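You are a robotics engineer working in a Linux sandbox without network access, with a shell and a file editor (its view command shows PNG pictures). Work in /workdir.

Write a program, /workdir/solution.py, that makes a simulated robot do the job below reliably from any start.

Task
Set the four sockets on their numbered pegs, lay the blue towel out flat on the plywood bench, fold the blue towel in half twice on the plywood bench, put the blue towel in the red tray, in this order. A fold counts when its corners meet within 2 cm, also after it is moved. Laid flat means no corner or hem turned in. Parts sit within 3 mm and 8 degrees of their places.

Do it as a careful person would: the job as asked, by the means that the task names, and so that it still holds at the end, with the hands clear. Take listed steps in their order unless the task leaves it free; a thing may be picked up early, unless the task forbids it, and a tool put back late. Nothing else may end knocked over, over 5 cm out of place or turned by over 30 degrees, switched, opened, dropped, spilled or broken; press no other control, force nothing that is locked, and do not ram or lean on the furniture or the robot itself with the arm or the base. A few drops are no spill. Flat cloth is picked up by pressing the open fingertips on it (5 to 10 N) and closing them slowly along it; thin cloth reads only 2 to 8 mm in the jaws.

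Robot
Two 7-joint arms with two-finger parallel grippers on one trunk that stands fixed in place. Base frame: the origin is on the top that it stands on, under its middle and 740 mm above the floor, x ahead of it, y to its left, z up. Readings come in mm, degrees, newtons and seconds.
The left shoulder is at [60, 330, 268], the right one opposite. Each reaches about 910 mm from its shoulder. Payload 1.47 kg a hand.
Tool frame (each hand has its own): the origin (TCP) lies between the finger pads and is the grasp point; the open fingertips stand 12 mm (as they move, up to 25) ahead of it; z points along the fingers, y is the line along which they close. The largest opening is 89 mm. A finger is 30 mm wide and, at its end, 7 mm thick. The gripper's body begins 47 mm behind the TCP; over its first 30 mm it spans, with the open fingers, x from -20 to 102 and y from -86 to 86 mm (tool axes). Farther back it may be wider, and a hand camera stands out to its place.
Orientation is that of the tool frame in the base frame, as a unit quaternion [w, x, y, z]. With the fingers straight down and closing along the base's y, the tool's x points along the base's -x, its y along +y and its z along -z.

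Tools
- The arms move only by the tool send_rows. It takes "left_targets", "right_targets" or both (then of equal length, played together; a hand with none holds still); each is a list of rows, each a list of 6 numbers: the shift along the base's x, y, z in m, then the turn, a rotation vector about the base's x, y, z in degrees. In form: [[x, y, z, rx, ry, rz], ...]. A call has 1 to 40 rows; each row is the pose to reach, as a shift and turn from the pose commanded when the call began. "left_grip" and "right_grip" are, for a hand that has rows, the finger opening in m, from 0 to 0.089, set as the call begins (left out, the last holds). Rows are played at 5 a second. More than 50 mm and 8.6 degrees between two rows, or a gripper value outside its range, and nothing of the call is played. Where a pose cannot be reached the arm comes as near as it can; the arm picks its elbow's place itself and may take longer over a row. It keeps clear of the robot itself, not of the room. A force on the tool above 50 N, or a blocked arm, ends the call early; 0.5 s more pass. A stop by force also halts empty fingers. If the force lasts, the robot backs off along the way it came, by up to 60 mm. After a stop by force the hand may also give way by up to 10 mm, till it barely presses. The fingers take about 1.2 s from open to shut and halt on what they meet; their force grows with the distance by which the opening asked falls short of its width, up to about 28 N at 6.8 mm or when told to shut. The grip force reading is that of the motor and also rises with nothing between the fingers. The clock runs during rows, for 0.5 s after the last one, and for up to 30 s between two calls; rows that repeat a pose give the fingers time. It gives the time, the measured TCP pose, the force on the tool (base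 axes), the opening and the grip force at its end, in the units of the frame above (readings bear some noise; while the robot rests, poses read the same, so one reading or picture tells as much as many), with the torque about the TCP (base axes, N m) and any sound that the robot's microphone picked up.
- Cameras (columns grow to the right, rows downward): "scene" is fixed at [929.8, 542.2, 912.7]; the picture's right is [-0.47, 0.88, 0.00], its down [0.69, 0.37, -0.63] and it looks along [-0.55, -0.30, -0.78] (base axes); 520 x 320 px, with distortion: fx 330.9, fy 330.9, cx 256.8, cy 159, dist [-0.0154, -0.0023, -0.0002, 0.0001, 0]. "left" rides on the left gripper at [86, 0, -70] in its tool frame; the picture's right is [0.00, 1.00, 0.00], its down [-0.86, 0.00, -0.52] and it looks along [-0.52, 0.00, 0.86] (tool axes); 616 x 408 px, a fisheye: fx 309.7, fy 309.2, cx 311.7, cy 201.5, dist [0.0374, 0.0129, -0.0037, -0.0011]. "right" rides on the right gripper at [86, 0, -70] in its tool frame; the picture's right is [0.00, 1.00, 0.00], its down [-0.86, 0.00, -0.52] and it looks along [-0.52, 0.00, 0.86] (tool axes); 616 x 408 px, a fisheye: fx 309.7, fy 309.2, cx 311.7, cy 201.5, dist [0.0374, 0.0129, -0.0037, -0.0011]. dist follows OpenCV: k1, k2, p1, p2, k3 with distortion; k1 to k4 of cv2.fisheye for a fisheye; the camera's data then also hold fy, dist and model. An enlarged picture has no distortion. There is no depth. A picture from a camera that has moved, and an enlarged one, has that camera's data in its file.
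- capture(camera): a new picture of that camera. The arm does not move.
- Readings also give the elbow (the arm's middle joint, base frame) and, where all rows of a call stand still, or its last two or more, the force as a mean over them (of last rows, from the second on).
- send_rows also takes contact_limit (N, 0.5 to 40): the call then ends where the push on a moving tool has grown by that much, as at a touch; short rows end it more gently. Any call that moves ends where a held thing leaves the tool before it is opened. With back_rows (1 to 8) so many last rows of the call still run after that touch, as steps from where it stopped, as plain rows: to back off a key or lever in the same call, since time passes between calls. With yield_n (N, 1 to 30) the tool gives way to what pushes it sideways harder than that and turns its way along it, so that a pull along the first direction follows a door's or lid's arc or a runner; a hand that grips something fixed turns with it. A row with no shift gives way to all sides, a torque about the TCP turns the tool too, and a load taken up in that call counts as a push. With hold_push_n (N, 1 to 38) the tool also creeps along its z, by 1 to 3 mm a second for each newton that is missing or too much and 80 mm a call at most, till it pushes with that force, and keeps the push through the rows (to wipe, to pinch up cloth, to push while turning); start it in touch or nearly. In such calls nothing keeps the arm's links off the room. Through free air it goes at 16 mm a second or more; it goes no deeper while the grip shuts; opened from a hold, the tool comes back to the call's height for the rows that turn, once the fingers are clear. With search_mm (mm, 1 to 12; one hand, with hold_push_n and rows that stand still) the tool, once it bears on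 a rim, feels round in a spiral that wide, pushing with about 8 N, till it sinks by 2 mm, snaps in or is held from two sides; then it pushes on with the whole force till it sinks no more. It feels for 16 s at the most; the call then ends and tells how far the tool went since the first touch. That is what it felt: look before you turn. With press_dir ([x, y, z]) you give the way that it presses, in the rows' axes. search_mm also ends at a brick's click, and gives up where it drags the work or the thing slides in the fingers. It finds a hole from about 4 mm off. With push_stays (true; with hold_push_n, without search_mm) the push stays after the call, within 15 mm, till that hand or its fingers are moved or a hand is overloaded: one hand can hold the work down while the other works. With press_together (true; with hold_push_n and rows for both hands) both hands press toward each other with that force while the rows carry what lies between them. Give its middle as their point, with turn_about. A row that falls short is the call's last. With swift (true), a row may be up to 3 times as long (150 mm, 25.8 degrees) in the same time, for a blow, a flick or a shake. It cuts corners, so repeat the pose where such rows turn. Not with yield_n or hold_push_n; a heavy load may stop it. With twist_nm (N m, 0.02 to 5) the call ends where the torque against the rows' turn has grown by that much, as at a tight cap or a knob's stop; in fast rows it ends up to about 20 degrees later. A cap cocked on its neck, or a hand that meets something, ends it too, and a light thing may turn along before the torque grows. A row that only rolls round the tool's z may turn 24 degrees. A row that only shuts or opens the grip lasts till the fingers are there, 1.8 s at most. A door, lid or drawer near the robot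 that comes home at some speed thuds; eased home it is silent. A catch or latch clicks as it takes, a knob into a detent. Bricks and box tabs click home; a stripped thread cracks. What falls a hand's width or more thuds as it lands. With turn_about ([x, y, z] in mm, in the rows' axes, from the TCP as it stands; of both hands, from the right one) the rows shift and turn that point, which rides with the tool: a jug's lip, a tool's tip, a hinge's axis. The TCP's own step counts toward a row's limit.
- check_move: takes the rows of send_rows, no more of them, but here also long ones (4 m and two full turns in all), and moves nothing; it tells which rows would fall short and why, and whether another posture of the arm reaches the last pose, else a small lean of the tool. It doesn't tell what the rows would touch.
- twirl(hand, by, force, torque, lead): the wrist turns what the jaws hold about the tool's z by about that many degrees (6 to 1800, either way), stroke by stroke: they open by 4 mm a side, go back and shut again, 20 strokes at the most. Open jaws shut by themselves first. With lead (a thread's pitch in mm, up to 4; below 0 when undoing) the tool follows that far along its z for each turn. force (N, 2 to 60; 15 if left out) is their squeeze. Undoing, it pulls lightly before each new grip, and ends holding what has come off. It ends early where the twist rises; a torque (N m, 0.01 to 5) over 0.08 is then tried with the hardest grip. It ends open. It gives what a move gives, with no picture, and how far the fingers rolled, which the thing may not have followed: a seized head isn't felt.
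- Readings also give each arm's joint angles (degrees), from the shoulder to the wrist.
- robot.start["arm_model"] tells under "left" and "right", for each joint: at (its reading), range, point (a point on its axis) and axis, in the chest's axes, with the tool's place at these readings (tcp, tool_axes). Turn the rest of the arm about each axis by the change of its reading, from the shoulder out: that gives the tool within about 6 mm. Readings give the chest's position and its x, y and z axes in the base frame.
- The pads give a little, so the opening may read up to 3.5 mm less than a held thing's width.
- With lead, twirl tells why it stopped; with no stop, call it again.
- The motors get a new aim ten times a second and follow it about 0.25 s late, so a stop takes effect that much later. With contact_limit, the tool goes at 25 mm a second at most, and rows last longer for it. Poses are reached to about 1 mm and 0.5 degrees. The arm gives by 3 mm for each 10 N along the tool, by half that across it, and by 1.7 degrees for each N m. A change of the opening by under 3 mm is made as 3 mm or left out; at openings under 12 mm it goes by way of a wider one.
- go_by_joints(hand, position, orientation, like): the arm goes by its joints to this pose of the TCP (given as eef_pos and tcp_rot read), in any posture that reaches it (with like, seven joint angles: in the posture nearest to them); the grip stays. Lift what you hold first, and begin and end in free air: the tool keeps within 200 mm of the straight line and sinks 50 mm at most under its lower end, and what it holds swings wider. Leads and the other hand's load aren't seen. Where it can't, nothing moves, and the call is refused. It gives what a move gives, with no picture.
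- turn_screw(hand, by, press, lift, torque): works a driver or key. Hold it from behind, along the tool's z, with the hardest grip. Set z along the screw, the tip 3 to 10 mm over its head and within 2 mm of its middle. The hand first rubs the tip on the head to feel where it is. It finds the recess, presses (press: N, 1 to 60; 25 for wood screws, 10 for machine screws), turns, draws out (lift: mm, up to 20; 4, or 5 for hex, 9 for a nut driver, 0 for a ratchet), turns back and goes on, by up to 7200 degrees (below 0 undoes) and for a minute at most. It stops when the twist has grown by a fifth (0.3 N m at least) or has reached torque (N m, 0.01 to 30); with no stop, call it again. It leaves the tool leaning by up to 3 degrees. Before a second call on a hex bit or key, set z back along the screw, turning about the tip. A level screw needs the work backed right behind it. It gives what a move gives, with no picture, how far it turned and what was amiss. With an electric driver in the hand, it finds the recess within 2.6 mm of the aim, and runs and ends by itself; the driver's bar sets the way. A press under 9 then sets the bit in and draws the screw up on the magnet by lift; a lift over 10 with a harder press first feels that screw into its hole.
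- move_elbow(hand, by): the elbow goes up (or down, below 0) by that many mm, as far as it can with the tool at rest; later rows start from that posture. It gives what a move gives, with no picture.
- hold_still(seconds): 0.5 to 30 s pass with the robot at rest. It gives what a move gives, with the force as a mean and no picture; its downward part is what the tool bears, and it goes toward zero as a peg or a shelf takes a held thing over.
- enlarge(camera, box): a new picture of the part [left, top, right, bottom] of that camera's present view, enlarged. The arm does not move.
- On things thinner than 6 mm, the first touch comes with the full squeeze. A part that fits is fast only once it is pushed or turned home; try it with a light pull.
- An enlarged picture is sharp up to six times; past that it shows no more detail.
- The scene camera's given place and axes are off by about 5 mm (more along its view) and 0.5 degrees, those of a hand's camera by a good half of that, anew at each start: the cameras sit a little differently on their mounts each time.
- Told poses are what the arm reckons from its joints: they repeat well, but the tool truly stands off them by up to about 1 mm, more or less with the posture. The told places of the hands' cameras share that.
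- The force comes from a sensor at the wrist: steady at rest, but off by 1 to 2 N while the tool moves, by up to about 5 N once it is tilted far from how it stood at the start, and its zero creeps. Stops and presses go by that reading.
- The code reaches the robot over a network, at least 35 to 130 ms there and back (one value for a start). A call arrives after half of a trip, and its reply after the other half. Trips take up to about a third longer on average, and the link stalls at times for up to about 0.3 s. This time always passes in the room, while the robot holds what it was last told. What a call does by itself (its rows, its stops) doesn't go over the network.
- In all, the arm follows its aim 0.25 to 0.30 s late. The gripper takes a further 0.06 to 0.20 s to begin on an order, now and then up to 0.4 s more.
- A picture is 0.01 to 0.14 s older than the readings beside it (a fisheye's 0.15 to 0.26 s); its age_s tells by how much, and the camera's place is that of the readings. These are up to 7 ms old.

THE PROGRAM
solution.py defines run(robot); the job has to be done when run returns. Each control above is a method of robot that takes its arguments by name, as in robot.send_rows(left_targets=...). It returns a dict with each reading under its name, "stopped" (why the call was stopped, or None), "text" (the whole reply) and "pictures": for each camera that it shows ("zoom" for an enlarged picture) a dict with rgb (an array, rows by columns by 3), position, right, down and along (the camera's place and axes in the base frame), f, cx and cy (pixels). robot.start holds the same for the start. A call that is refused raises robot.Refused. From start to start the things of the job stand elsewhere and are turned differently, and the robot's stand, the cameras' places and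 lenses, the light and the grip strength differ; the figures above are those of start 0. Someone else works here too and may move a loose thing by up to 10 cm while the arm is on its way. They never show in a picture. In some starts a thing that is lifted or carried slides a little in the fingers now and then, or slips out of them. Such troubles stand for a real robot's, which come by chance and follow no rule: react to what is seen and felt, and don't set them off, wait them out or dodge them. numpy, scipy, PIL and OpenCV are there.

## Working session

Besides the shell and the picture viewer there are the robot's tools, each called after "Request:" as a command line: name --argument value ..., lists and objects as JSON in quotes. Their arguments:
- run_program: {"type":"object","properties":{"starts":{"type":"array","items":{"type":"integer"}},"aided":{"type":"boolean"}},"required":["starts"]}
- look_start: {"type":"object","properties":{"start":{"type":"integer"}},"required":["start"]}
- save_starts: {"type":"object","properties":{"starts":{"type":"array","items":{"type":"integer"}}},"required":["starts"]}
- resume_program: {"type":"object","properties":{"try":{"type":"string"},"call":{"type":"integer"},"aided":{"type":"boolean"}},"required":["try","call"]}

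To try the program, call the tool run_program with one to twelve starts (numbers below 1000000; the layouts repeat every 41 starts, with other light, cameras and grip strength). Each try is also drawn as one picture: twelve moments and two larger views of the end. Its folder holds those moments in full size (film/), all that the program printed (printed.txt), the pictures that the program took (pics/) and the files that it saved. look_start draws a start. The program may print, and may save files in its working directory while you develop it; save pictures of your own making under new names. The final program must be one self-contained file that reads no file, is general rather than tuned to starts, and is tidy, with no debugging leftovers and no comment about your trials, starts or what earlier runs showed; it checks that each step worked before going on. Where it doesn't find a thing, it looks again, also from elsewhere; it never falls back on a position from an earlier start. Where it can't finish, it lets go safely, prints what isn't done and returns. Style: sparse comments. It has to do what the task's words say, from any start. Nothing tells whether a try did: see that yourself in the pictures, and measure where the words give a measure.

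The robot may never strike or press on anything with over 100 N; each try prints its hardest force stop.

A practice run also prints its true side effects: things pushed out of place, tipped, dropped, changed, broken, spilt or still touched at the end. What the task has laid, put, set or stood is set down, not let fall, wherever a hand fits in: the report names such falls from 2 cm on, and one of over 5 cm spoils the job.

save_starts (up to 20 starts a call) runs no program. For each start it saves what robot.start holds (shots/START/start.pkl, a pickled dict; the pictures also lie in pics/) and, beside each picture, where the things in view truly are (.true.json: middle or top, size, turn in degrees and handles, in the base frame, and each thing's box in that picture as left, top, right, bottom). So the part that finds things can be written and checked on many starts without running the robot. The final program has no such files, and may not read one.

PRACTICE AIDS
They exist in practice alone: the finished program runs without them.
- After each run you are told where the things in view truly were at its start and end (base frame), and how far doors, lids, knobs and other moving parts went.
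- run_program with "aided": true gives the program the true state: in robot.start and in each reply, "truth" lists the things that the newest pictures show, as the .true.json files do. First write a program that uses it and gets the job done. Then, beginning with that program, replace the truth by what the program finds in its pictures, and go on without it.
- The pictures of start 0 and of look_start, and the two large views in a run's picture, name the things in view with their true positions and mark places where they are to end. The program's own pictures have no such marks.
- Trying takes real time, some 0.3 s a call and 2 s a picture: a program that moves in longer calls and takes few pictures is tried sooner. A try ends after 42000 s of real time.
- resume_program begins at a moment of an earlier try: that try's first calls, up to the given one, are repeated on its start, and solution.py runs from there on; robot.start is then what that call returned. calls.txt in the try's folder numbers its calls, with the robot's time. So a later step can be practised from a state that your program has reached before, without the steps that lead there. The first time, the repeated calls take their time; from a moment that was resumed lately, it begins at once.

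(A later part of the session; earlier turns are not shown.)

```bash
cd /workdir && cat src/towel.py
```

```text
HOVER, LOW, HIGH = 150.0, 280.0, 860.0
HELD, LAYER = 1.25, 1.1
# Turning a half over: angle, share of the way, height. Kept low, so that the fold only rolls on and no slack is left.
TURN = ((35, 0.05, 35), (70, 0.15, 60), (105, 0.32, 75), (135, 0.52, 72), (160, 0.75, 50), (180, 1, 12))
PINCH, PLUCK, STROKE, PUSH = 36.0, 50.0, 55.0, 80.0
JUT, DIAGONAL = 28.0, heading((SHORT, LONG))


def on_tips(xy, z, yaw, lean=(0.0, 0.0)):
    """The pose that has the shut fingertips at this place."""
    p = pose(xy, z, yaw, lean)
    p[:3] += swing(p[4:]).apply(24 * UP)
    return p


def on_lower_tip(xy, z, opening, yaw, lean):
    p = pose(xy, z, yaw, lean)
    rot = tool_rot(p)
    p[:3] += rot.apply([0, np.sign(rot.apply([0, 1, 0])[2]) * opening / 2, -fingertip(opening)])
    return p


def tips_of(p):
    return p[:3] - swing(p[4:]).apply(24 * UP)


def shifted(p, by):
    return p + np.r_[by, 0, 0, 0, 0]


def turned(v, angle):
    return toward(angle) @ [v, across(v)]


def beside(point, yaw, lean, back):
    """Camera down, the fingers toward this point from where yaw heads."""
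    return pose(point[:2] + back * toward(yaw), point[2], yaw, -lean * toward(yaw))


class Spot:
    """A place to take hold, the heading along which the jaws close there, and that in which the cloth runs off.

    From a closer view, update tells where the place has got to."""

    def __init__(self, xy, closing, inward=0.0, update=None, opening=PINCH, corner=False):
        self.xy, self.closing, self.inward = xy, closing, inward
        self.update, self.opening, self.corner = update, opening, corner
        self.caught = corner and update is None

    @classmethod
    def on_corner(cls, sheet, tip, inset=38, opening=PINCH):
        xy = tip.xy + inset * tip.inward
        return cls(xy, heading(tip.inward), heading(tip.inward), lambda seen: xy + sheet.slide(seen, xy), opening, True)

    @classmethod
    def mid_hem(cls, sheet, ends, opposite):
        inward = unit((opposite - ends).sum(0))
        xy = sheet.nearest(ends.mean(0)) + 19 * inward
        return cls(xy, heading(inward) + 90, heading(inward), lambda seen: xy + sheet.slide(seen, xy, *ends))

    @classmethod
    def anywhere(cls, xy, closing):
        def update(seen):
            if seen.depth(xy) < 8:
                raise Trouble("the towel does not lie as expected")
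            return xy

        return cls(xy, closing, closing, update, PLUCK)


class Bite:
    """A hold by the faces on what juts out over the bench's edge; the lower fingertip gets as near to its aim as it can."""

    def __init__(self, aim, edge, inward, opening, yaw, lean):
        self.opening, self.attitude = opening, (yaw, lean)
        low = 13 - opening * toward(np.linalg.norm(lean))[1]
        p = on_lower_tip(aim, low, opening, yaw, lean)
        points = p[:3] + tool_rot(p).apply(hand_points(opening))
        self.short = ((points[points[:, 2] < 6, :2] - edge) @ inward).max() + 4
        self.tip = aim - max(0, self.short + 3) * inward
        # The finger comes in close to the bench and rises outward, along the arc of the drooping cloth.
        arc = aim - self.short * inward - self.tip
        self.way = [on_lower_tip(self.tip - back * unit(lean) + share * arc, z, opening, yaw, lean) for back, share, z in (
            (60, 1, 70), (60, 1, low), (0, 1, low), (0, 1, 0.75 * low), (0, 0.3, 0.45 * low), (0, 0, 0.15 * low), (0, 0, 4))]

    def closed_to(self, opening):
        return on_lower_tip(self.tip, 5, opening, *self.attitude)


class Packet:
    """The twice folded towel: its middle, and the ways along its hem and its side from where the four corners meet."""

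    def __init__(self, middle, hem, side):
        self.middle, self.axes = middle, np.array([hem, side])
        self.corner = middle - [SHORT / 4, LONG / 4] @ self.axes
        self.sense = np.sign(across(hem) @ side)

    def way(self, slant):
        return toward(slant) @ self.axes

    def moved(self, middle, turn):
        return Packet(middle, *(turned(v, turn) for v in self.axes))

    def cover(self):
        return self.middle + Grid((0, 0), (SHORT / 4, LONG / 4), SHORT / 8).points()[..., :2] @ self.axes


class Landing:
    """Where the middle of a held line ends, its heading and its way of travel.

    The descent tells how far back and how high it goes till then; beyond is the room that the hands need after it."""

    def __init__(self, end, angle, n, descent, beyond=0):
        self.end, self.angle, self.n, self.descent, self.beyond = end, angle, n, descent, beyond

    def stations(self, span):
        return [(self.end - back * self.n, self.angle, span, z) for back, z in self.descent]


class Overhang(Landing):
    """The doubled towel, drawn in over the bench's edge so that no corner hooks under, till one pair of corners juts out.

    There a hand can take both layers by their faces. The other, the keeper, still holds that end of the fold."""

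    def __init__(self, edge, inward, skew, keeper):
        n, hang = toward(heading(inward) - skew), LONG / 2 - 12
        self.edge, self.inward, self.skew, self.sense = edge, inward, skew, np.sign(skew)
        self.keeper, self.out = keeper, -self.sense * across(n)
        self.near = edge - (41 + abs(skew) / 6) * inward
        self.far = self.near - SHORT * self.out
        start, angle = hang + 115, 90 + wrap(heading(self.out) + (-90 if keeper == "left" else 90))
        super().__init__((self.near + self.far) / 2 + (hang - 3) * n, angle, n,
                         [(start, hang + 22), (start, hang - 65), (160, 95), (65, 70), (0, 8)])
        self.holds = [self.end + s * (SHORT / 2 - 19) * self.out for s in (1, -1)]

    def stations(self, span):
        """It sets out less askew, so that all corners hang beyond the edge."""
        stations, turn = super().stations(span), 1.2 * (self.skew - 20 * self.sense)
        shift = span / 2 * (self.out - toward(heading(self.out) + turn))
        return [(middle + shift, angle + turn, span, z) for middle, angle, _, z in stations[:2]] + stations[2:]

    def keeping(self, yaw, tilt):
        """The keeper's way when this half is turned over."""
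        a, b = self.holds[0], self.holds[1] - 5 * self.out
        return [on_tips(a + share * (b - a), z, yaw - self.sense * angle, -tilt * toward(angle)[1] * self.n) for angle, share, z in TURN]

    def taking(self, arms):
        """For each way of the other hand: cost, bite and way over."""
        for lean, slant, camera in itertools.product((58, 45), (10, -10, 30), (0, 180)):
            yaw = arms.easy_yaw(other(self.keeper), self.near, heading(self.n) + camera)
            attitudes = [(yaw + self.sense * (angle - 90) * (1 - slant / 90),
                          lean * turned(self.n, self.sense * slant * toward(angle)[1])) for angle, *_ in ((0,), *TURN)]
            bite = Bite(self.near + 19 * self.n - 15 * self.out, self.edge, self.inward, 88, *attitudes[0])
            if bite.short < 4:
                way = [(self.holds[1] - self.holds[0]) @ self.n - 2, (self.far + self.near - 2 * bite.tip) @ self.out]
                over = [on_tips(bite.tip + share * np.dot(way, [self.n, self.out]), z, *attitude)
                        for (_, share, z), attitude in zip(TURN, attitudes[1:])]
                yield (58 - lean) / 8 + abs(slant - 10) / 15 + max(0, bite.short + 10) / 2, bite, over


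class ClothHands:
    """Pinching, hanging and laying, with the choice of where."""

    def __init__(self, worker):
        self.worker, self.arms, self.eyes, self.bench = worker, worker.arms, worker.eyes, worker.bench
        self.holding = {}
        self.spoilt = []

    def map_room(self, tray):
        def inside(mask):
            return (ndimage.distance_transform_edt(mask) - ndimage.distance_transform_edt(~mask)) * bench.grid.step

        bench = self.bench
        xy = bench.grid.points()[..., :2]
        bench.relief = np.maximum(WALL_TOP * ndimage.binary_dilation(bench.wall), RIM_TOP * (abs(tray.gap(xy) + 2) < 9))
        free = ~bench.wall & (tray.gap(xy) > 0) & (bench.rail.gap(xy) > 0) & (np.linalg.norm(xy, axis=2) > 55)
        for hand in HANDS:
            free &= np.linalg.norm(xy - self.arms.shoulder[hand][:2], axis=2) > 68
        self.room, self.clear, self.void = inside(free & bench.top), inside(free), inside(free & ~bench.top)
        cells = xy[::4, ::4][self.room[::4, ::4] > 10]
        self.cells = cells[self.awkward("left", cells) + self.awkward("right", cells) < 40]
        self.centre = self.cells[np.argmin(self.cramped(self.cells, 250) / 20 + self.awkward_pair(
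            self.cells + [0, 230], self.cells - [0, 230]))]
        self.spot = self.cells[np.argmin(self.cramped(self.cells, 220) + (((self.cells - [300, 0]) / 14) ** 2).sum(1))]

    def cramped(self, xy, margin):
        return (np.maximum(0, margin - self.bench.lookup(self.room, xy)) / 10) ** 2

    def hemmed_in(self, xy, margin):
        """As cramped, but beyond the bench's edge there is room."""
        return (np.maximum(0, margin - self.bench.lookup(self.clear, xy)) / 10) ** 2

    def awkward(self, hand, xy):
        """A quick guess at the strain of working at these places."""
        own, apart = (np.linalg.norm(xy - self.arms.shoulder[h][:2], axis=-1) for h in (hand, other(hand)))
        return ((np.maximum(0, 300 - own) / 45) ** 2 + (np.maximum(0, own - 540) / 55) ** 2
                + (np.maximum(0, 300 - apart) / 30) ** 2 + (np.maximum(0, 130 - xy[..., 0]) / 30) ** 2)

    def awkward_pair(self, a, b):
        sine = (a - b)[..., 1] / np.linalg.norm(a - b, axis=-1)
        return np.minimum(self.awkward("left", a) + self.awkward("right", b) + 2 * (1 - sine) ** 4,
                          self.awkward("left", b) + self.awkward("right", a) + 2 * (1 + sine) ** 4)

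    def aloft(self, hand, xy, z, yaw, tilt=(0.0, 0.0)):
        """The fingertips at this place, leaning no more than the arm's length demands."""
        out = self.arms.outward(hand, xy)
        sense = 1 if self.arms.stretch(hand, on_tips(xy, z, yaw)) > 400 else -1
        for lean in range(0, 64, 3):
            p = on_tips(xy, max(z, 7 + lean / 4), yaw, sense * lean * out + tilt)
            if 190 < self.arms.stretch(hand, p) < 610:
                break
        return p

    def toil(self, hand, p, opening=PINCH):
        """The strain of a pose; without bound where the hand would touch something other than the bench."""
        points = p[:3] + tool_rot(p).apply(hand_points(opening))
        height = self.bench.height(points[:, :2], margin=6, cloth=0)
        return math.inf if ((height > 0) & (points[:, 2] < height + 5)).any() else self.arms.strain(hand, p)

    def worst(self, hand, poses):
        return max(self.toil(hand, p) for p in poses)

    def pinches(self, hand, spot, stroke=0):
        """Cost and pose of each way for this hand to take hold there, or to stroke this far outward."""
        options = []
        for turn, pitch in itertools.product((0, -180, 180), (0, -12, -24, 12, 24)):
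            yaw = self.arms.easy_yaw(hand, spot.xy, spot.closing + 90, 180) + turn
            p = on_tips(spot.xy + np.sign(pitch) * 8 * toward(yaw), abs(pitch) / 4, yaw, pitch * toward(yaw))
            cost = max(self.toil(hand, shifted(p, -out * toward(spot.inward)), spot.opening) for out in {0, stroke})
            cost += abs(pitch) / (4 if spot.opening > PLUCK else 15) + 5 * sum(dist(p, old) < 14 for old in self.spoilt)
            options.append((cost, p))
        return cheapest(options)

    def singles(self, hands, spot, cost=0.0, stroke=0):
        return [(cost + more, {hand: (p, spot)}) for hand in hands for more, p in self.pinches(hand, spot, stroke)]

    def pairings(self, left, right):
        crossing = 2 * (1 - unit(left.xy - right.xy)[1]) ** 4
        for (cost, p), (more, q) in itertools.product(self.pinches("left", left), self.pinches("right", right)):
            gap = min(hand_gap(p, q), hand_gap(on_tips(left.xy, 0, p[3]), on_tips(right.xy, 0, q[3])))
            if gap > 16 and crossing < 8.5:
                yield cost + more + crossing + (max(0, 45 - gap) / 16) ** 2, {"left": (p, left), "right": (q, right)}

    def pairs(self, a, b):
        return [*self.pairings(a, b), *self.pairings(b, a)]

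    def hover(self, p):
        return raised(p, HOVER - p[2])

    def approach(self, grips):
        """Brings the hands, one after the other, over their pinches if the way down is open."""
        arms = self.arms
        for order in itertools.permutations(grips):
            ways = {hand: [arms.aim[hand]] for hand in grips}
            for hand in order:
                for p in arms.way(hand, self.hover(grips[hand][0]), TRAVEL):
                    for h in grips:
                        ways[h].append(p if h == hand else ways[h][-1])
            if arms.possible({h: ways[h] + [grips[h][0]] for h in grips}):
                for hand in order:
                    p, spot = grips[hand]
                    arms.move(hand, *arms.way(hand, self.hover(p), TRAVEL), grip=spot.opening)
                return True
        return False

    def reach(self, options):
        """Approaches the cheapest option that works; each is a cost and, hand by hand, a pose and its spot."""
        for (_, grips), afresh in itertools.product(cheapest(options, 12), (False, True)):
            for hand in HANDS:
                if hand not in self.holding and (afresh or hand not in grips or self.arms.astray(hand)):
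                    self.worker.park(hand)
            if self.approach(grips):
                return grips
        raise Trouble("the towel is out of reach")

    def glance(self, hand):
        return Sheet(self.bench, [self.eyes.look(hand)], self.arms.aim[hand], half=300, step=1.0)

    def take(self, options):
        """Both hands look before either touches, and they close together, so that neither pulls the other's place away."""
        grips, poses = self.reach(options), {}
        self.spoilt += [p for p, _ in grips.values()]
        for hand, (p, spot) in grips.items():
            poses[hand] = shifted(p, spot.update(self.glance(hand)) - spot.xy)
        self.arms.follow({hand: [self.hover(p), raised(p, 30)] for hand, p in poses.items()})
        for hand, (_, spot) in grips.items():
            self.holding[hand] = spot
            if spot.opening == PLUCK and self.pluck(hand, poses[hand]):
                del poses[hand]
        self.pinch(poses)
        if min(map(self.arms.width, grips)) < HELD:
            raise Trouble("the pinch is empty")
        del self.spoilt[-len(grips):]
        return grips

    def touch(self, hand, p):
        halt = self.arms.attempt({hand: [raised(p, -5)]}, contact_limit=4)
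        if not halt or "reach" in halt:
            raise Trouble("the fingers met nothing")

    def pluck(self, hand, p):
        """Takes a fold that stands up. Tells whether there was one."""
        self.arms.move(hand, raised(p, 22))
        self.arms.grip(hand, 0)
        return self.arms.width(hand) > HELD
< truncated lines 306-387 >
            raise Trouble("the towel cannot be lifted there")
        arms.follow(ways, speed=130)
        for hand in HANDS:
            arms.lift_elbow(hand)
        self.tauten(longest)

    def tauten(self, longest):
        arms, (middle, angle, _) = self.arms, self.line()
        taut = self.abreast([(middle, angle, longest, tips_of(arms.aim["left"])[2])], self.turns())

        def tension():
            return (arms.force("right") - arms.force("left"))[:2] @ toward(angle) / 2

        slack = tension()
        for _ in range(4):
            if not arms.attempt(taut, contact_limit=2.2) or tension() > slack + 1.3:
                break
        self.check_hold()
        return self.line()[2]

    def check_hold(self):
        if min(self.arms.width(hand) for hand in self.holding) < 1:
            raise Trouble("the towel slipped")

    def descent(self, hang, drag, last, dipping):
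        """How far short of its end and how high the held edge goes while a hanging sheet is laid."""
        start = hang + drag + 45
        if dipping:
            return [(start, hang + 22), (start, hang - 70), (170, 115), (65, 70), (0, last)]
        taut = [(hang * u ** 2 + drag * (0.6 * u ** 3 + 0.4 * u), hang * u) for u in (0.85, 0.65, 0.45, 0.25)]
        return [(start, hang + 22), *taut, (0, last)]

    def lay_places(self, shape, full_drag, sides, onward, last):
        """Where to lay a hanging sheet, best drawn in over the bench's edge; shape is its outline along and behind the held line."""
        cover = np.linspace(np.linspace(shape[0], shape[1], 5), np.linspace(shape[3], shape[2], 5), 6).reshape(-1, 2)
        hang, span = cover[:, 1].max(), self.line()[2]
        for angle, side, drag in itertools.product(range(0, 181, 10), sides, (full_drag, 5)):
            e = toward(angle)
            n = side * across(e)

            def place(s, t):
                return self.cells + s * e - t * n

            cost = np.max([self.cramped(place(s, t), 40) + 3 * self.hemmed_in(place(s, t), 25)
                           + self.hemmed_in(place(s, t + drag), 10) / 3 for s, t in cover], 0)
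            cost[cost > 70] = math.inf
            for back, weight in ((0, 1), (hang + drag + 45, 0.15)):
                cost += weight * (self.awkward("left", place(span / 2, back)) + self.awkward("right", place(-span / 2, back)))
            dipping = np.min([self.bench.lookup(self.void, place(s, hang + drag + 45)) for s, _ in shape], 0) > 35
            cost += 2 * (1 - e[1]) ** 4 + onward(place) + (full_drag - drag) / 20 - 5 * dipping * (len(sides) == 1)
            for _ in range(2):
                best = int(np.argmin(cost))
                yield cost[best], Landing(self.cells[best], angle, n, self.descent(hang, drag, last, dipping[best]), 35)
                cost = cost + 99 * (np.linalg.norm(self.cells - self.cells[best], axis=1) < 35)

    def lay(self, places):
        """Draws what hangs between the hands down on the bench, at the cheapest of these landings that works."""
        arms, turns = self.arms, self.turns()
        middle, angle, span = self.line()
        options = []
        for cost, place in cheapest(places, 50):
            down = place.stations(span - 3)
            over = [(middle + s * (down[0][0] - middle), angle + s * (down[0][1] - angle), *down[0][2:]) for s in (0.25, 0.5, 0.75, 1)]
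            over, down = self.abreast(over, turns), self.abreast(down, turns)
            cost += sum(self.worst(hand, way + [shifted(way[-1], place.beyond * place.n)]) for hand, way in down.items())
            options.append((cost + abs(place.angle - angle) / 60, place, over, down))
        for _, place, over, down in cheapest(options):
            if arms.possible({hand: [*over[hand], shifted(way[0], -20 * place.n), *way] for hand, way in down.items()}):
                arms.follow(over, speed=140)
                arms.wait(0.5)
                self.check_hold()
                arms.follow(down, speed=110)
                return place
        raise Trouble("there is no room for the towel")

    def release(self, hands, aside=(0, 0)):
        hands = list(hands)
        for hand in hands:
            del self.holding[hand]
        self.arms.grip(hands, 30)
        self.arms.attempt({hand: [raised(shifted(self.arms.aim[hand], aside), z) for z in (3, 100)] for hand in hands})

    def unpinch(self, n):
        """Lands the two held corners tip outward, draws them taut and opens the pinches while pressing."""
        arms, line = self.arms, toward(self.line()[1])

        def moved(*steps):
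            return {hand: [raised(shifted(arms.aim[hand], out * self.worker.side(hand) * line + on * n), up)
                           for out, on, up in steps] for hand in HANDS}

        arms.follow(moved((-10, -3, -13), (-17, -5, -21), (-3, 13, -21)), speed=60)
        for hand in HANDS:
            arms.attempt({hand: [raised(arms.aim[hand], -12)]}, contact_limit=4)
        self.holding = {}
        arms.send(moved(*[(0, 0, -2.4)] * 4), {hand: 40 for hand in HANDS})
        arms.attempt(moved((14, 14, 0)), speed=60)
        arms.attempt(moved((0, 0, 100)))

    def bite(self, hand, bite, layers):
        """The lower finger stays in place while the jaws shut."""
        arms = self.arms
        arms.move(hand, *bite.way[:2], grip=bite.opening)
        if not arms.attempt({hand: bite.way[2:]}, contact_limit=6):
            for opening in np.arange(0, bite.opening, 22)[::-1]:
                arms.send({hand: [bite.closed_to(opening)]}, {hand: opening})
        if not LAYER * (layers - 0.6) < arms.width(hand) < 20:
            arms.grip(hand, 40)
            arms.attempt({hand: [shifted(arms.aim[hand], -60 * unit(bite.attitude[1])), bite.way[0]]})
            raise Trouble("the corners were missed")
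        self.holding[hand] = Spot(bite.tip, 0)

    def slip_out(self, hand):
        """Lets go of a bite and draws the fingers off it."""
        arms, p = self.arms, self.arms.aim[hand]
        del self.holding[hand]
        p = on_lower_tip(tips_of(p), max(20, tips_of(p)[2]), 12, p[3], p[4:])
        arms.send({hand: [p]}, {hand: 12})
        arms.move(hand, raised(shifted(p, -50 * unit(p[4:])), 12), speed=60)
        arms.withdraw(hand, HOVER)

    def turn_over(self, place):
        """Takes the jutting corners from below and above, and with both hands turns their half over onto the other."""
        arms, keeper, hand = self.arms, place.keeper, other(place.keeper)
        options = cheapest((cost + self.worst(hand, bite.way + over), bite, over) for cost, bite, over in place.taking(arms))
        for (_, bite, over), tilt in itertools.product(options, (35, 15, 0)):
            keeping = place.keeping(arms.aim[keeper][3], tilt)
            if arms.possible({hand: bite.way + over, keeper: [arms.aim[keeper]] * len(bite.way) + keeping}):
                break
        else:
            raise Trouble("the corners are out of reach")
        self.bite(hand, bite, 2)
        arms.follow({hand: over, keeper: keeping}, speed=100)
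        self.check_hold()
        self.slip_out(hand)
        self.release([keeper])

    def carryings(self, hand, packet, bite, tray):
        """Cost, goal, way up and way down for each way to hang the packet by its corners and draw it down into the tray."""
        arms, (yaw, lean), hold = self.arms, bite.attitude, packet.axes @ (bite.tip - packet.corner)
        slant, hang = heading(packet.axes @ lean), dist(hold, (SHORT / 2, LONG / 2))

        def stance(packet, back, z, yaw, lean):
            """The higher the hand, the more nearly plumb is the packet's diagonal."""
            share, askew = np.clip((z - 30) / (hang - 30), 0, 1), DIAGONAL - slant
            xy = packet.corner + hold @ packet.axes + back * packet.way(DIAGONAL)
            return self.aloft(hand, xy, z, yaw + share * packet.sense * askew,
                              (1 - share) * lean * packet.way(slant) + share * askew * packet.way(DIAGONAL - 90))

        up = [stance(packet, share * hang, z, yaw, np.linalg.norm(lean)) for share, z in ((0.05, 85), (0.3, 185), (0.8, hang + 60))]
        # Drawn in over the rim, the lowest corner cannot turn under.
        descent = (hang + 80, hang + 60), (hang + 80, hang), (hang + 55, hang - 65), (hang - 50, hang - 95), (70, 80), (0, 28)
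        for side, sense, lean in itertools.product((toward(tray.yaw), -toward(tray.yaw)), (1, -1), (50, 38)):
            axes = sense * across(side), side
            goal = Packet(tray.middle + 16 * toward(slant) @ axes, *axes)
            last = arms.easy_yaw(hand, tray.middle, heading(packet.axes @ toward(yaw) @ axes))
            down = [stance(goal, back, z, last, lean) for back, z in descent]
            cost = self.worst(hand, [down[0], down[-1]]) / 2 + min(30, self.worst(hand, down)) / 5 + abs(last - yaw) / 60
            # It hangs hollow toward its underside, and lands true only with that side up.
            yield cost + dist(down[-1][4:], 50 * goal.way(slant)) / 3 + 100 * (goal.sense == packet.sense), goal, up, down

    def way_round(self, hand, goal):
        """The hand's lean turns with it."""
        p = self.arms.aim[hand]
        a, b, turn = tips_of(p), tips_of(goal), goal[3] - p[3]
        return [on_tips(a + s * (b - a), b[2], p[3] + s * turn, turned((1 - s) * p[4:] + s * turned(goal[4:], -turn), s * turn))
                for s in np.linspace(0, 1, 7)[1:]]

    def dangle(self, hand, z=HIGH, turn=0):
        """Lets the towel hang from level fingers, high over the open bench."""
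        way = turn - 80 * self.worker.side(hand)
        return on_tips(self.spot, z, way, 95 * toward(way))

    def find_tail(self, hand, tip):
        """Goes round the hanging towel's lower end, camera down. Gives nothing if that is out of view."""
        arms, views = self.arms, []
        yaws = self.worker.side(hand) * np.array([97, 67, 37]) - np.clip(tip[1], -40, 40) / 5
        for yaw in yaws[::1 if abs(arms.aim[hand][3]) > 55 else -1]:
            arms.attempt({hand: [beside(tip - 28 * UP, yaw, 60, 160)]}, grips={hand: OPEN})
            sights = low_points(self.eyes.look(hand), tip[:2])
            if sights:
                views.append(sights)
                tail = Tail(views, tip)
                tip = np.clip(tail.tip, at(self.spot - 130, LOW), at(self.spot + 130, LOW + 170))
            elif not views:
                break
        return tail if len(views) > 1 and dist(tail.tip, tip) < 1 else None

    def close_on(self, hand, tail, opening):
        """Comes up from below, the pads as nearly along the corner's plane as may be. Tells whether it holds."""
        arms, options = self.arms, []
        for yaw in self.worker.side(hand) * np.arange(20, 101, 5):
            way = [beside(tail.hold - 45 * UP, yaw, 85, 130), beside(tail.hold - 45 * UP, yaw, 108, 60), beside(tail.hold, yaw, 108, 5)]
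            askew = abs(wrap(yaw - tail.plane, 180))
            if askew < 33 and dist(beside(tail.hold, yaw, 0, 377)[:2], arms.shoulder[hand][:2]) > 250:
                options.append((askew ** 2 + (abs(yaw) - 55) ** 2 / 5, way))
        for _, way in cheapest(options):
            if arms.possible({hand: way}):
                arms.move(hand, *way[:2], grip=opening)
                arms.move(hand, way[2], speed=90)
                arms.grip(hand, 0)
                if arms.width(hand) > HELD:
                    self.holding[hand] = Spot(tail.hold, 0, corner=True)
                    return True
                arms.move(hand, way[0], grip=OPEN)
                break
        return False

    def catch(self, hand, opening):
        """Hangs the towel up and takes its lowest corner flat between the other hand's pads, which leaves no crease."""
        arms, free = self.arms, other(hand)
        heights = iter((HIGH, 760, 660, HIGH) if self.holding[hand].corner else (670, 590, 760, 510, HIGH))
        z, turns, tip = next(heights), [0], at(self.spot, LOW + 50)
        if arms.astray(free) or dist(arms.aim[free][:2], self.spot) < 150 or arms.aim[free][2] < 280:
            self.worker.park(free)
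        if arms.aim[hand][2] < 200:
            arms.move(hand, arms.here(hand, z=200))
        for _ in range(9):
            if len(turns) > 1 or dist(arms.aim[hand], self.dangle(hand, z, turns[0])) > 1:
                arms.move(hand, *(self.dangle(hand, z, turn) for turn in turns), speed=200)
                arms.wait(1)
            self.check_hold()
            tail, turn = self.find_tail(free, tip), turns[-1]
            if not tail:
                z, turns, tip = next(heights, None), [turn], at(self.spot, LOW + 50)
                arms.attempt({free: [beside(tip, 60 * self.worker.side(free), 60, 220)]})
                if z is None:
                    break
            elif tail.doubt < 3.5 and self.close_on(free, tail, opening):
                return
            else:
                askew = 55 * self.worker.side(free) - tail.plane
                more = min((t - turn for t in range(-45, 46, 5) if abs(t - turn) > 18), key=lambda t: abs(wrap(askew - t, 180)))
                turns = np.linspace(turn, turn + more, 5)
                tip = at(self.spot, 0) + Rotation.from_euler("z", more, degrees=True).apply(tail.tip - at(self.spot, 0))
        self.let_go()
        raise Trouble("no corner was caught")

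    def level(self, upper):
        """Brings both holds side by side, fingers down, by turning the line between them. Tells how long that was."""
        arms, lower, side = self.arms, other(upper), self.worker.side(upper)
        length = dist(arms.aim[upper][:3], arms.aim[lower][:3])
        radius = max(85, 0.4 * length)
        half = radius * toward(90 * side)
        arms.follow({upper: [pose(self.spot + 0.8 * half, 340 + radius, 0, 45 * toward(-50 * side)), pose(self.spot + half, 340, 90 * side)],
                     lower: [beside(at(self.spot - 0.7 * half, 340), -75 * side, 55, 0), pose(self.spot - half, 340, -90 * side)]}, speed=200)
        self.check_hold()
        return length

    def keep_one(self):
        """After a mishap: lets go with all but one hand that is worth going on with, and names it."""
        arms = self.arms
        aloft = [hand for hand, spot in self.holding.items() if arms.width(hand) > 1 and (arms.pos(hand)[2] > 90 or spot.caught)]
        for hand in [hand for hand in self.holding if hand not in aloft[:1]]:
            self.release([hand])
        return aloft[0] if aloft else None

    def let_go(self):
        """Puts down whatever is still held, in the open."""
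        arms, hand = self.arms, self.keep_one()
        if hand and arms.pos(hand)[2] > 90:
            way = unit(self.centre - arms.shoulder[other(hand)][:2])
            arms.attempt({hand: [self.aloft(hand, self.centre + t * way, z, arms.azimuth(hand, self.centre))
                                 for t, z in ((-60, 520), (70, 40))]}, speed=200)
        if hand:
            self.release([hand])
        for hand in HANDS:
            arms.withdraw(hand, HOVER)
```

```bash
cd /workdir && sed -n 300,392p src/towel.py; cat src/arms.py
```

```text
    def pluck(self, hand, p):
        """Takes a fold that stands up. Tells whether there was one."""
        self.arms.move(hand, raised(p, 22))
        self.arms.grip(hand, 0)
        return self.arms.width(hand) > HELD

    def pinch(self, poses):
        """Where layers may lie on each other, a light press takes only the top one."""
        arms, layered = self.arms, any(self.holding[hand].opening == PLUCK for hand in poses)
        for opening, press in zip((PINCH, PINCH + 8), (3, 7) if layered else (7, 10)):
            if not poses:
                break
            for hand, p in poses.items():
                arms.move(hand, raised(p, 16), grip=opening)
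                self.touch(hand, p)
            for width, rows in ((opening, 3), (6, 2)):
                arms.grip(list(poses), width, rows=rows, hold_push_n=press, press_dir=[0, 0, -1])
            # Under the full press the jaws may leave out their last step with its squeeze.
            arms.send({hand: [raised(arms.aim[hand], 1.8)] for hand in poses}, {hand: 0 for hand in poses})
            poses = {hand: p for hand, p in poses.items() if arms.width(hand) < HELD}

    def flatten(self, spot):
        """The inner finger pins the cloth while the outer one draws out a ridge that lies between them."""
        arms, inward = self.arms, toward(spot.inward)
        (hand, (p, _)), = self.reach(self.singles(HANDS, spot, stroke=24)).items()
        tips = tips_of(shifted(p, spot.update(self.glance(hand)) - spot.xy))

        def stance(opening, z):
            return on_lower_tip(tips[:2] + (STROKE / 2 - opening) * inward, tips[2] + z, opening, p[3], p[4:] + 0.1 * inward)

        arms.move(hand, stance(STROKE, 18))
        self.touch(hand, stance(STROKE, 0))
        z = arms.aim[hand][2] - stance(STROKE, 2)[2]
        for opening in (STROKE, 63, 71, 78, 85):
            arms.send({hand: [stance(opening, z)]}, {hand: opening})
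        arms.attempt({hand: [shifted(arms.aim[hand], -8 * inward)]})
        arms.withdraw(hand, 80)

    def smooth(self, spots):
        """Presses on two opposite corners and strokes them apart."""
        arms, grips = self.arms, self.reach(self.pairs(*spots))
        arms.follow({hand: [raised(p, 16)] for hand, (p, _) in grips.items()})
        for hand, (p, _) in grips.items():
            self.touch(hand, p)
        arms.attempt({hand: [shifted(arms.aim[hand], -16 * toward(spot.inward))] for hand, (_, spot) in grips.items()}, speed=25)
        arms.attempt({hand: [raised(arms.aim[hand], 80)] for hand in HANDS})

    def slide(self, spot, goal, turn):
        """Presses the open fingertips on the packet, whose layers then move as one."""
        def way(p):
            return [pose(turned(p[:2] - spot.xy, s * turn) + spot.xy + s * (goal - spot.xy), p[2], p[3] + s * turn,
                         turned(p[4:], s * turn)) for s in (0.25, 0.5, 0.75, 1)]

        arms = self.arms
        (hand, (p, _)), = self.reach((cost + self.worst(hand, way(p)), {hand: (p, spot)})
                                     for hand in HANDS for cost, p in self.pinches(hand, spot)).items()
        by = spot.update(self.glance(hand)) - spot.xy
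        p, spot.xy = raised(shifted(p, by), fingertip(PUSH) - 24), spot.xy + by
        arms.move(hand, raised(p, 22))
        self.touch(hand, p)
        arms.attempt({hand: way(arms.aim[hand])}, speed=70, hold_push_n=4, press_dir=[0, 0, -1])
        arms.withdraw(hand, 80)

    def line(self):
        """Middle, heading and length of the line from the right fingertips to the left."""
        a, b = (tips_of(self.arms.aim[hand])[:2] for hand in HANDS)
        return (a + b) / 2, 90 + wrap(heading(a - b) - 90), dist(a, b)

    def abreast(self, stations, turns):
        """Way points of both hands; a station is a line's middle, heading, length and height."""
        return {hand: [self.aloft(hand, middle + self.worker.side(hand) * span / 2 * toward(angle), z, angle + turns[hand])
                       for middle, angle, span, z in stations] for hand in HANDS}

    def turns(self):
        return {hand: self.arms.aim[hand][3] - self.line()[1] for hand in HANDS}

    def hoist(self, z, longest):
        """Lifts what both hands hold and pulls it taut."""
        arms, turns = self.arms, self.turns()
        middle, angle, span = self.line()
        for share in (0, 0.3, 0.6, 1):
            stations = [(middle + share * u ** 2 * (self.centre - middle), angle, span - 4, u * z) for u in (1 / 3, 2 / 3, 1)]
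            taut = self.abreast([(stations[-1][0], angle, longest, z)], turns)
            ways = self.abreast(stations, turns)
            if arms.possible({hand: ways[hand] + taut[hand] for hand in HANDS}):
                break
        else:
            raise Trouble("the towel cannot be lifted there")
        arms.follow(ways, speed=130)
        for hand in HANDS:
            arms.lift_elbow(hand)
        self.tauten(longest)
def fingertip(opening):
    return 25 - 13 * (opening / OPEN) ** 2.6


def hand_points(opening):
    """The hand's outside, in tool axes."""
    steps = ((0, 0), (7, 0), (7, 9), (13, 19), (13, 32), (23, 42), (38, 58))
    fingers = [(x, side * (opening / 2 + out), fingertip(opening) - back)
               for x in np.linspace(-15, 15, 5) for out, back in steps for side in (1, -1)]
    blocks = (((-20, 20), (-45, -15, 15, 45), (-47,)), ((-38, 38), (-45, -15, 15, 45), (-70, -100, -150, -210)),
              ((-72,), (-25, 0, 25), (-85, -105, -125)), ((55, 75, 102), (-18, 0, 18), (-52, -85)))
    return np.array(fingers + [p for block in blocks for p in itertools.product(*block)], float)


def hand_gap(a, b):
    if dist(a[:3], b[:3]) > 480:
        return math.inf
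    return spatial.distance.cdist(*(p[:3] + tool_rot(p).apply(hand_points(40)) for p in (a, b))).min()


def turn_rate(a, b):
    """By how much the tool would turn from a to b at its highest rate on the way."""
    rots = [tool_rot(p) for p in np.linspace(a, b, 13)]
    return 12 * math.degrees(max((r * s.inv()).magnitude() for r, s in zip(rots, rots[1:])))


class Arms:
    """Both arms in absolute terms. Yaw is not wrapped, so that it follows the last joint."""

    def __init__(self, robot):
        self.robot = robot
        self.now = {}
        self.aim = {}
        self.moving = False
        self.note(robot.start)
        model = robot.start["arm_model"]
        self.shoulder = {h: np.array(model[h]["point"][0]) + robot.start["chest position"] for h in HANDS}
        for hand in HANDS:
            sign = -np.sign(model[hand]["axis"][0][2])
            self.aim[hand] = pose(self.pos(hand), 0, self.azimuth(hand, self.pos(hand)) + sign * self.joints(hand)[6])
            self.settle(hand)

    def note(self, reply):
        self.now.update({k: v for k, v in reply.items() if k != "pictures"})
        return reply

    def pos(self, hand):
        return np.array(self.now[hand + "_eef_pos"], float)

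    def rot(self, hand):
        w, x, y, z = self.now[hand + "_tcp_rot"]
        return Rotation.from_quat([x, y, z, w])

    def force(self, hand):
        return np.array(self.now[hand + "_wrist_force"], float)

    def width(self, hand):
        return float(self.now[hand + "_grip_width"])

    def joints(self, hand):
        return np.array(self.now[hand + "_joint angles"], float)

    def outward(self, hand, xy):
        return unit(np.asarray(xy[:2]) - self.shoulder[hand][:2])

    def azimuth(self, hand, xy):
        return heading(self.outward(hand, xy))

    def radius(self, hand, xy):
        return dist(xy[:2], self.shoulder[hand][:2])

    def wrist(self, hand, p):
        """Where the wrist comes to stand, from the shoulder."""
        return p[:3] + swing(p[4:]).apply(at(-76 * self.outward(hand, p), 247)) - self.shoulder[hand]

    def stretch(self, hand, p):
        wrist = self.wrist(hand, p)
        if wrist[2] < 0 and math.hypot(*wrist[:2]) < 300:
            wrist[2] = 0
        return float(np.linalg.norm(wrist))

    def twist(self, hand, p):
        """About how far the last joint stands from its middle, with the elbow up."""
        wrist, plain = self.wrist(hand, p), p[3] - self.azimuth(hand, p)
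        span = np.linalg.norm(wrist)
        dip = math.acos(min(1, (span ** 2 + FOREARM ** 2 - UPPER_ARM ** 2) / (2 * FOREARM * span))) - math.asin(wrist[2] / span)
        forearm = at(math.cos(dip) * unit(wrist[:2]), -math.sin(dip))
        return abs(plain + wrap(heading(tool_rot(p).apply(forearm, inverse=True)) - plain))

    def strain(self, hand, p):
        """How awkward a pose is for the arm."""
        twist, stretch = self.twist(hand, p), self.stretch(hand, p)
        apart = min(self.radius(other(hand), p[:3] + swing(p[4:]).apply(UP * back)) for back in (80, 247))
        if twist > 205 or not 130 < stretch < 665 or apart < 228 or abs(heading(self.wrist(hand, p))) > 135:
            return math.inf
        excess = ((twist - 150) / 8, (190 - stretch) / 25, (stretch - 570) / 40, (280 - apart) / 30)
        return (twist / 100) ** 2 + sum(max(0, e) ** 2 for e in excess) + math.hypot(*p[4:]) / 30

    def reaching(self, hand, xy, z, yaw=None):
        """Fingers as nearly down as the arm's length allows."""
        yaw = self.aim[hand][3] if yaw is None else yaw
        out = self.outward(hand, xy)
        sense = 1 if self.stretch(hand, pose(xy, z, yaw)) > 400 else -1
        for lean in range(0, 64, 3):
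            p = pose(xy, z, yaw, sense * lean * out)
            if 190 < self.stretch(hand, p) < 620:
                break
        return p

    def settle(self, hand):
        """Take the measured pose as the commanded one."""
        self.aim[hand] = pose_of(self.pos(hand), self.rot(hand), self.aim[hand][3])

    def easy_yaw(self, hand, xy, yaw, period=360.0):
        """The equivalent of yaw that keeps the last joint nearest its middle."""
        middle = self.azimuth(hand, xy)
        return middle + wrap(yaw - middle, period)

    def here(self, hand, xy=None, z=None, yaw=None, lean=None):
        now = self.aim[hand]
        return pose(now if xy is None else xy, now[2] if z is None else z,
                    now[3] if yaw is None else yaw, now[4:] if lean is None else lean)

    def rows(self, hand, poses):
        """Past half a turn the rotation vector grows on instead of flipping."""
        start, turn, rows = self.aim[hand], np.zeros(3), []
        for p in poses:
            short = (tool_rot(p) * tool_rot(start).inv()).as_rotvec(degrees=True)
            turn = min(short, short - 360 * unit(short), key=lambda v: dist(v, turn))
            rows.append(np.r_[(p[:3] - start[:3]) / 1000, turn].tolist())
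        return rows

    def send(self, tracks, grips=None, **options):
        """One call; tracks maps a hand to its poses, row by row. Tells whether it was cut short."""
        for hand, poses in tracks.items():
            options[hand + "_targets"] = self.rows(hand, poses)
        for hand, opening in (grips or {}).items():
            options[hand + "_grip"] = float(np.clip(opening, 0, OPEN)) / 1000
        try:
            reply = self.note(self.robot.send_rows(**options))
        except self.robot.Refused as refusal:
            raise Trouble("a move was refused") from refusal
        self.moving = True
        halt = reply["stopped"] or next((key for key in reply if "out of reach" in key), None)
        for hand, poses in tracks.items():
            self.aim[hand] = np.array(poses[-1], float)
            if halt or "hold_push_n" in options:
                self.settle(hand)
        return halt

    def tracks(self, ways, speed):
        """Rows through the way points of each hand, leg by leg in step."""
        here = {h: self.aim[h] for h in ways}
        tracks = {h: [] for h in ways}
        for leg in range(len(next(iter(ways.values())))):
            count = 0
            for h in ways:
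                step = ways[h][leg] - here[h]
                sinking = step[2] < 0 and ways[h][leg][2] < 130
                count = max(count, math.ceil(np.linalg.norm(step[:3]) / min(speed / 5, 48) - 0.01),
                            math.ceil(-step[2] / 18 - 0.01) * sinking,
                            math.ceil(turn_rate(here[h], ways[h][leg]) / 8.3 - 0.01))
            for h in ways:
                tracks[h] += list(np.linspace(here[h], ways[h][leg], count + 1)[1:])
                here[h] = ways[h][leg]
        return {h: t or [ways[h][-1]] for h, t in tracks.items()}

    def way(self, hand, goal, z, start=None):
        """Up to height z, round the arm's own foot, and down."""
        start = self.aim[hand] if start is None else start
        a, b = raised(start, max(0, z - start[2])), raised(goal, max(0, z - goal[2]))
        points, first, last = [a], self.azimuth(hand, a), self.azimuth(hand, b)
        nearest = min(self.radius(hand, p) for p in np.linspace(a, b, 11))
        if nearest < 220 and abs(last - first) > 30:
            for share in np.linspace(0, 1, 2 + int(abs(last - first) / 30))[1:-1]:
                radius = max(230, (1 - share) * self.radius(hand, a) + share * self.radius(hand, b))
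                xy = self.shoulder[hand][:2] + radius * toward(first + share * (last - first))
                points.append(np.r_[xy, (a + share * (b - a))[2:]])
        return points + [b, goal]

    def withdraw(self, hand, z):
        """Up to height z; where that is barred, back along the fingers or away from the robot."""
        for _ in range(4):
            p = self.aim[hand]
            if p[2] > z - 3 or not self.attempt({hand: [self.here(hand, z=z)]}):
                return
            p = self.aim[hand]
            for way in (swing(p[4:]).apply(UP), at(unit(p[:2]), 1), at(self.outward(hand, p), 1),
                        at(self.outward(other(hand), p), 0.3)):
                steps = [p + np.r_[d * way, 0, 0, 0] for d in (10, 20, 30)]
                if self.possible({hand: steps}) and not self.attempt({hand: steps[-1:]}):
                    break

    def astray(self, hand):
        """Whether the upper arm has rolled so far that rows may soon lead nowhere."""
        return abs(self.joints(hand)[2]) > 65

    def lift_elbow(self, hand):
        if self.astray(hand):
            with contextlib.suppress(self.robot.Refused):
                self.note(self.robot.move_elbow(hand=hand, by=200))

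    def unwind(self, hand, goal, like):
        self.withdraw(hand, 220)
        x, y, z, w = tool_rot(goal).as_quat()
        try:
            self.note(self.robot.go_by_joints(hand=hand, position=goal[:3].tolist(), orientation=[w, x, y, z], like=like))
        except self.robot.Refused:
            return
        self.aim[hand], self.moving = goal, True
        self.settle(hand)

    def clashes(self, tracks):
        """Whether these rows bring one hand against the other."""
        least = min(12, hand_gap(*self.aim.values()) - 2)
        return any(hand_gap(*row) < least for row in zip(*(tracks.get(h, itertools.repeat(self.aim[h])) for h in HANDS)))

    def possible(self, ways):
        if self.clashes(self.tracks(ways, 240)):
            return False
        here = {h: self.aim[h] for h in ways}
        tracks = {h: [] for h in ways}
        for leg in zip(*ways.values()):
            if all(np.allclose(p, here[h]) for h, p in zip(ways, leg)):
                continue
            count = 1 + int(max(np.abs(p - here[h])[3:].sum() for h, p in zip(ways, leg)) / 60)
            for h, p in zip(ways, leg):
                tracks[h] += list(np.linspace(here[h], p, count + 1)[1:])
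                here[h] = p
        if not any(tracks.values()):
            return True
        picks = np.unique(np.linspace(0, max(map(len, tracks.values())) - 1, 40).round().astype(int))
        try:
            reply = self.robot.check_move(**{h + "_targets": self.rows(h, np.array(t)[picks]) for h, t in tracks.items()})
        except self.robot.Refused:
            return False
        return not any("fall short" in key for key in reply)

    def attempt(self, ways, speed=240.0, grips=None, **options):
        tracks = self.tracks(ways, speed)
        if self.clashes(tracks):
            return "the hands would touch"
        while True:
            total = len(next(iter(tracks.values())))
            count = 1
            while count < min(40, total) and all(
                    np.abs(t[count][3:] - self.aim[h][3:]).sum() < 170 for h, t in tracks.items()):
                count += 1
            halt = self.send({h: t[:count] for h, t in tracks.items()}, grips, **options)
            if halt or count == total:
                return halt
            tracks, grips = {h: t[count:] for h, t in tracks.items()}, None

    def follow(self, ways, **options):
        halt = self.attempt(ways, **options)
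        if halt:
            raise Trouble("a move was cut short: " + halt)

    def move(self, hand, *way, grip=None, **options):
        self.follow({hand: list(way)}, grips=None if grip is None else {hand: grip}, **options)

    def grip(self, hands, opening, rows=1, **options):
        hands = [hands] if isinstance(hands, str) else hands
        self.send({h: [self.aim[h]] * rows for h in hands}, {h: opening for h in hands}, **options)

    def wait(self, seconds):
        self.note(self.robot.hold_still(seconds=seconds))
        self.moving = False
```

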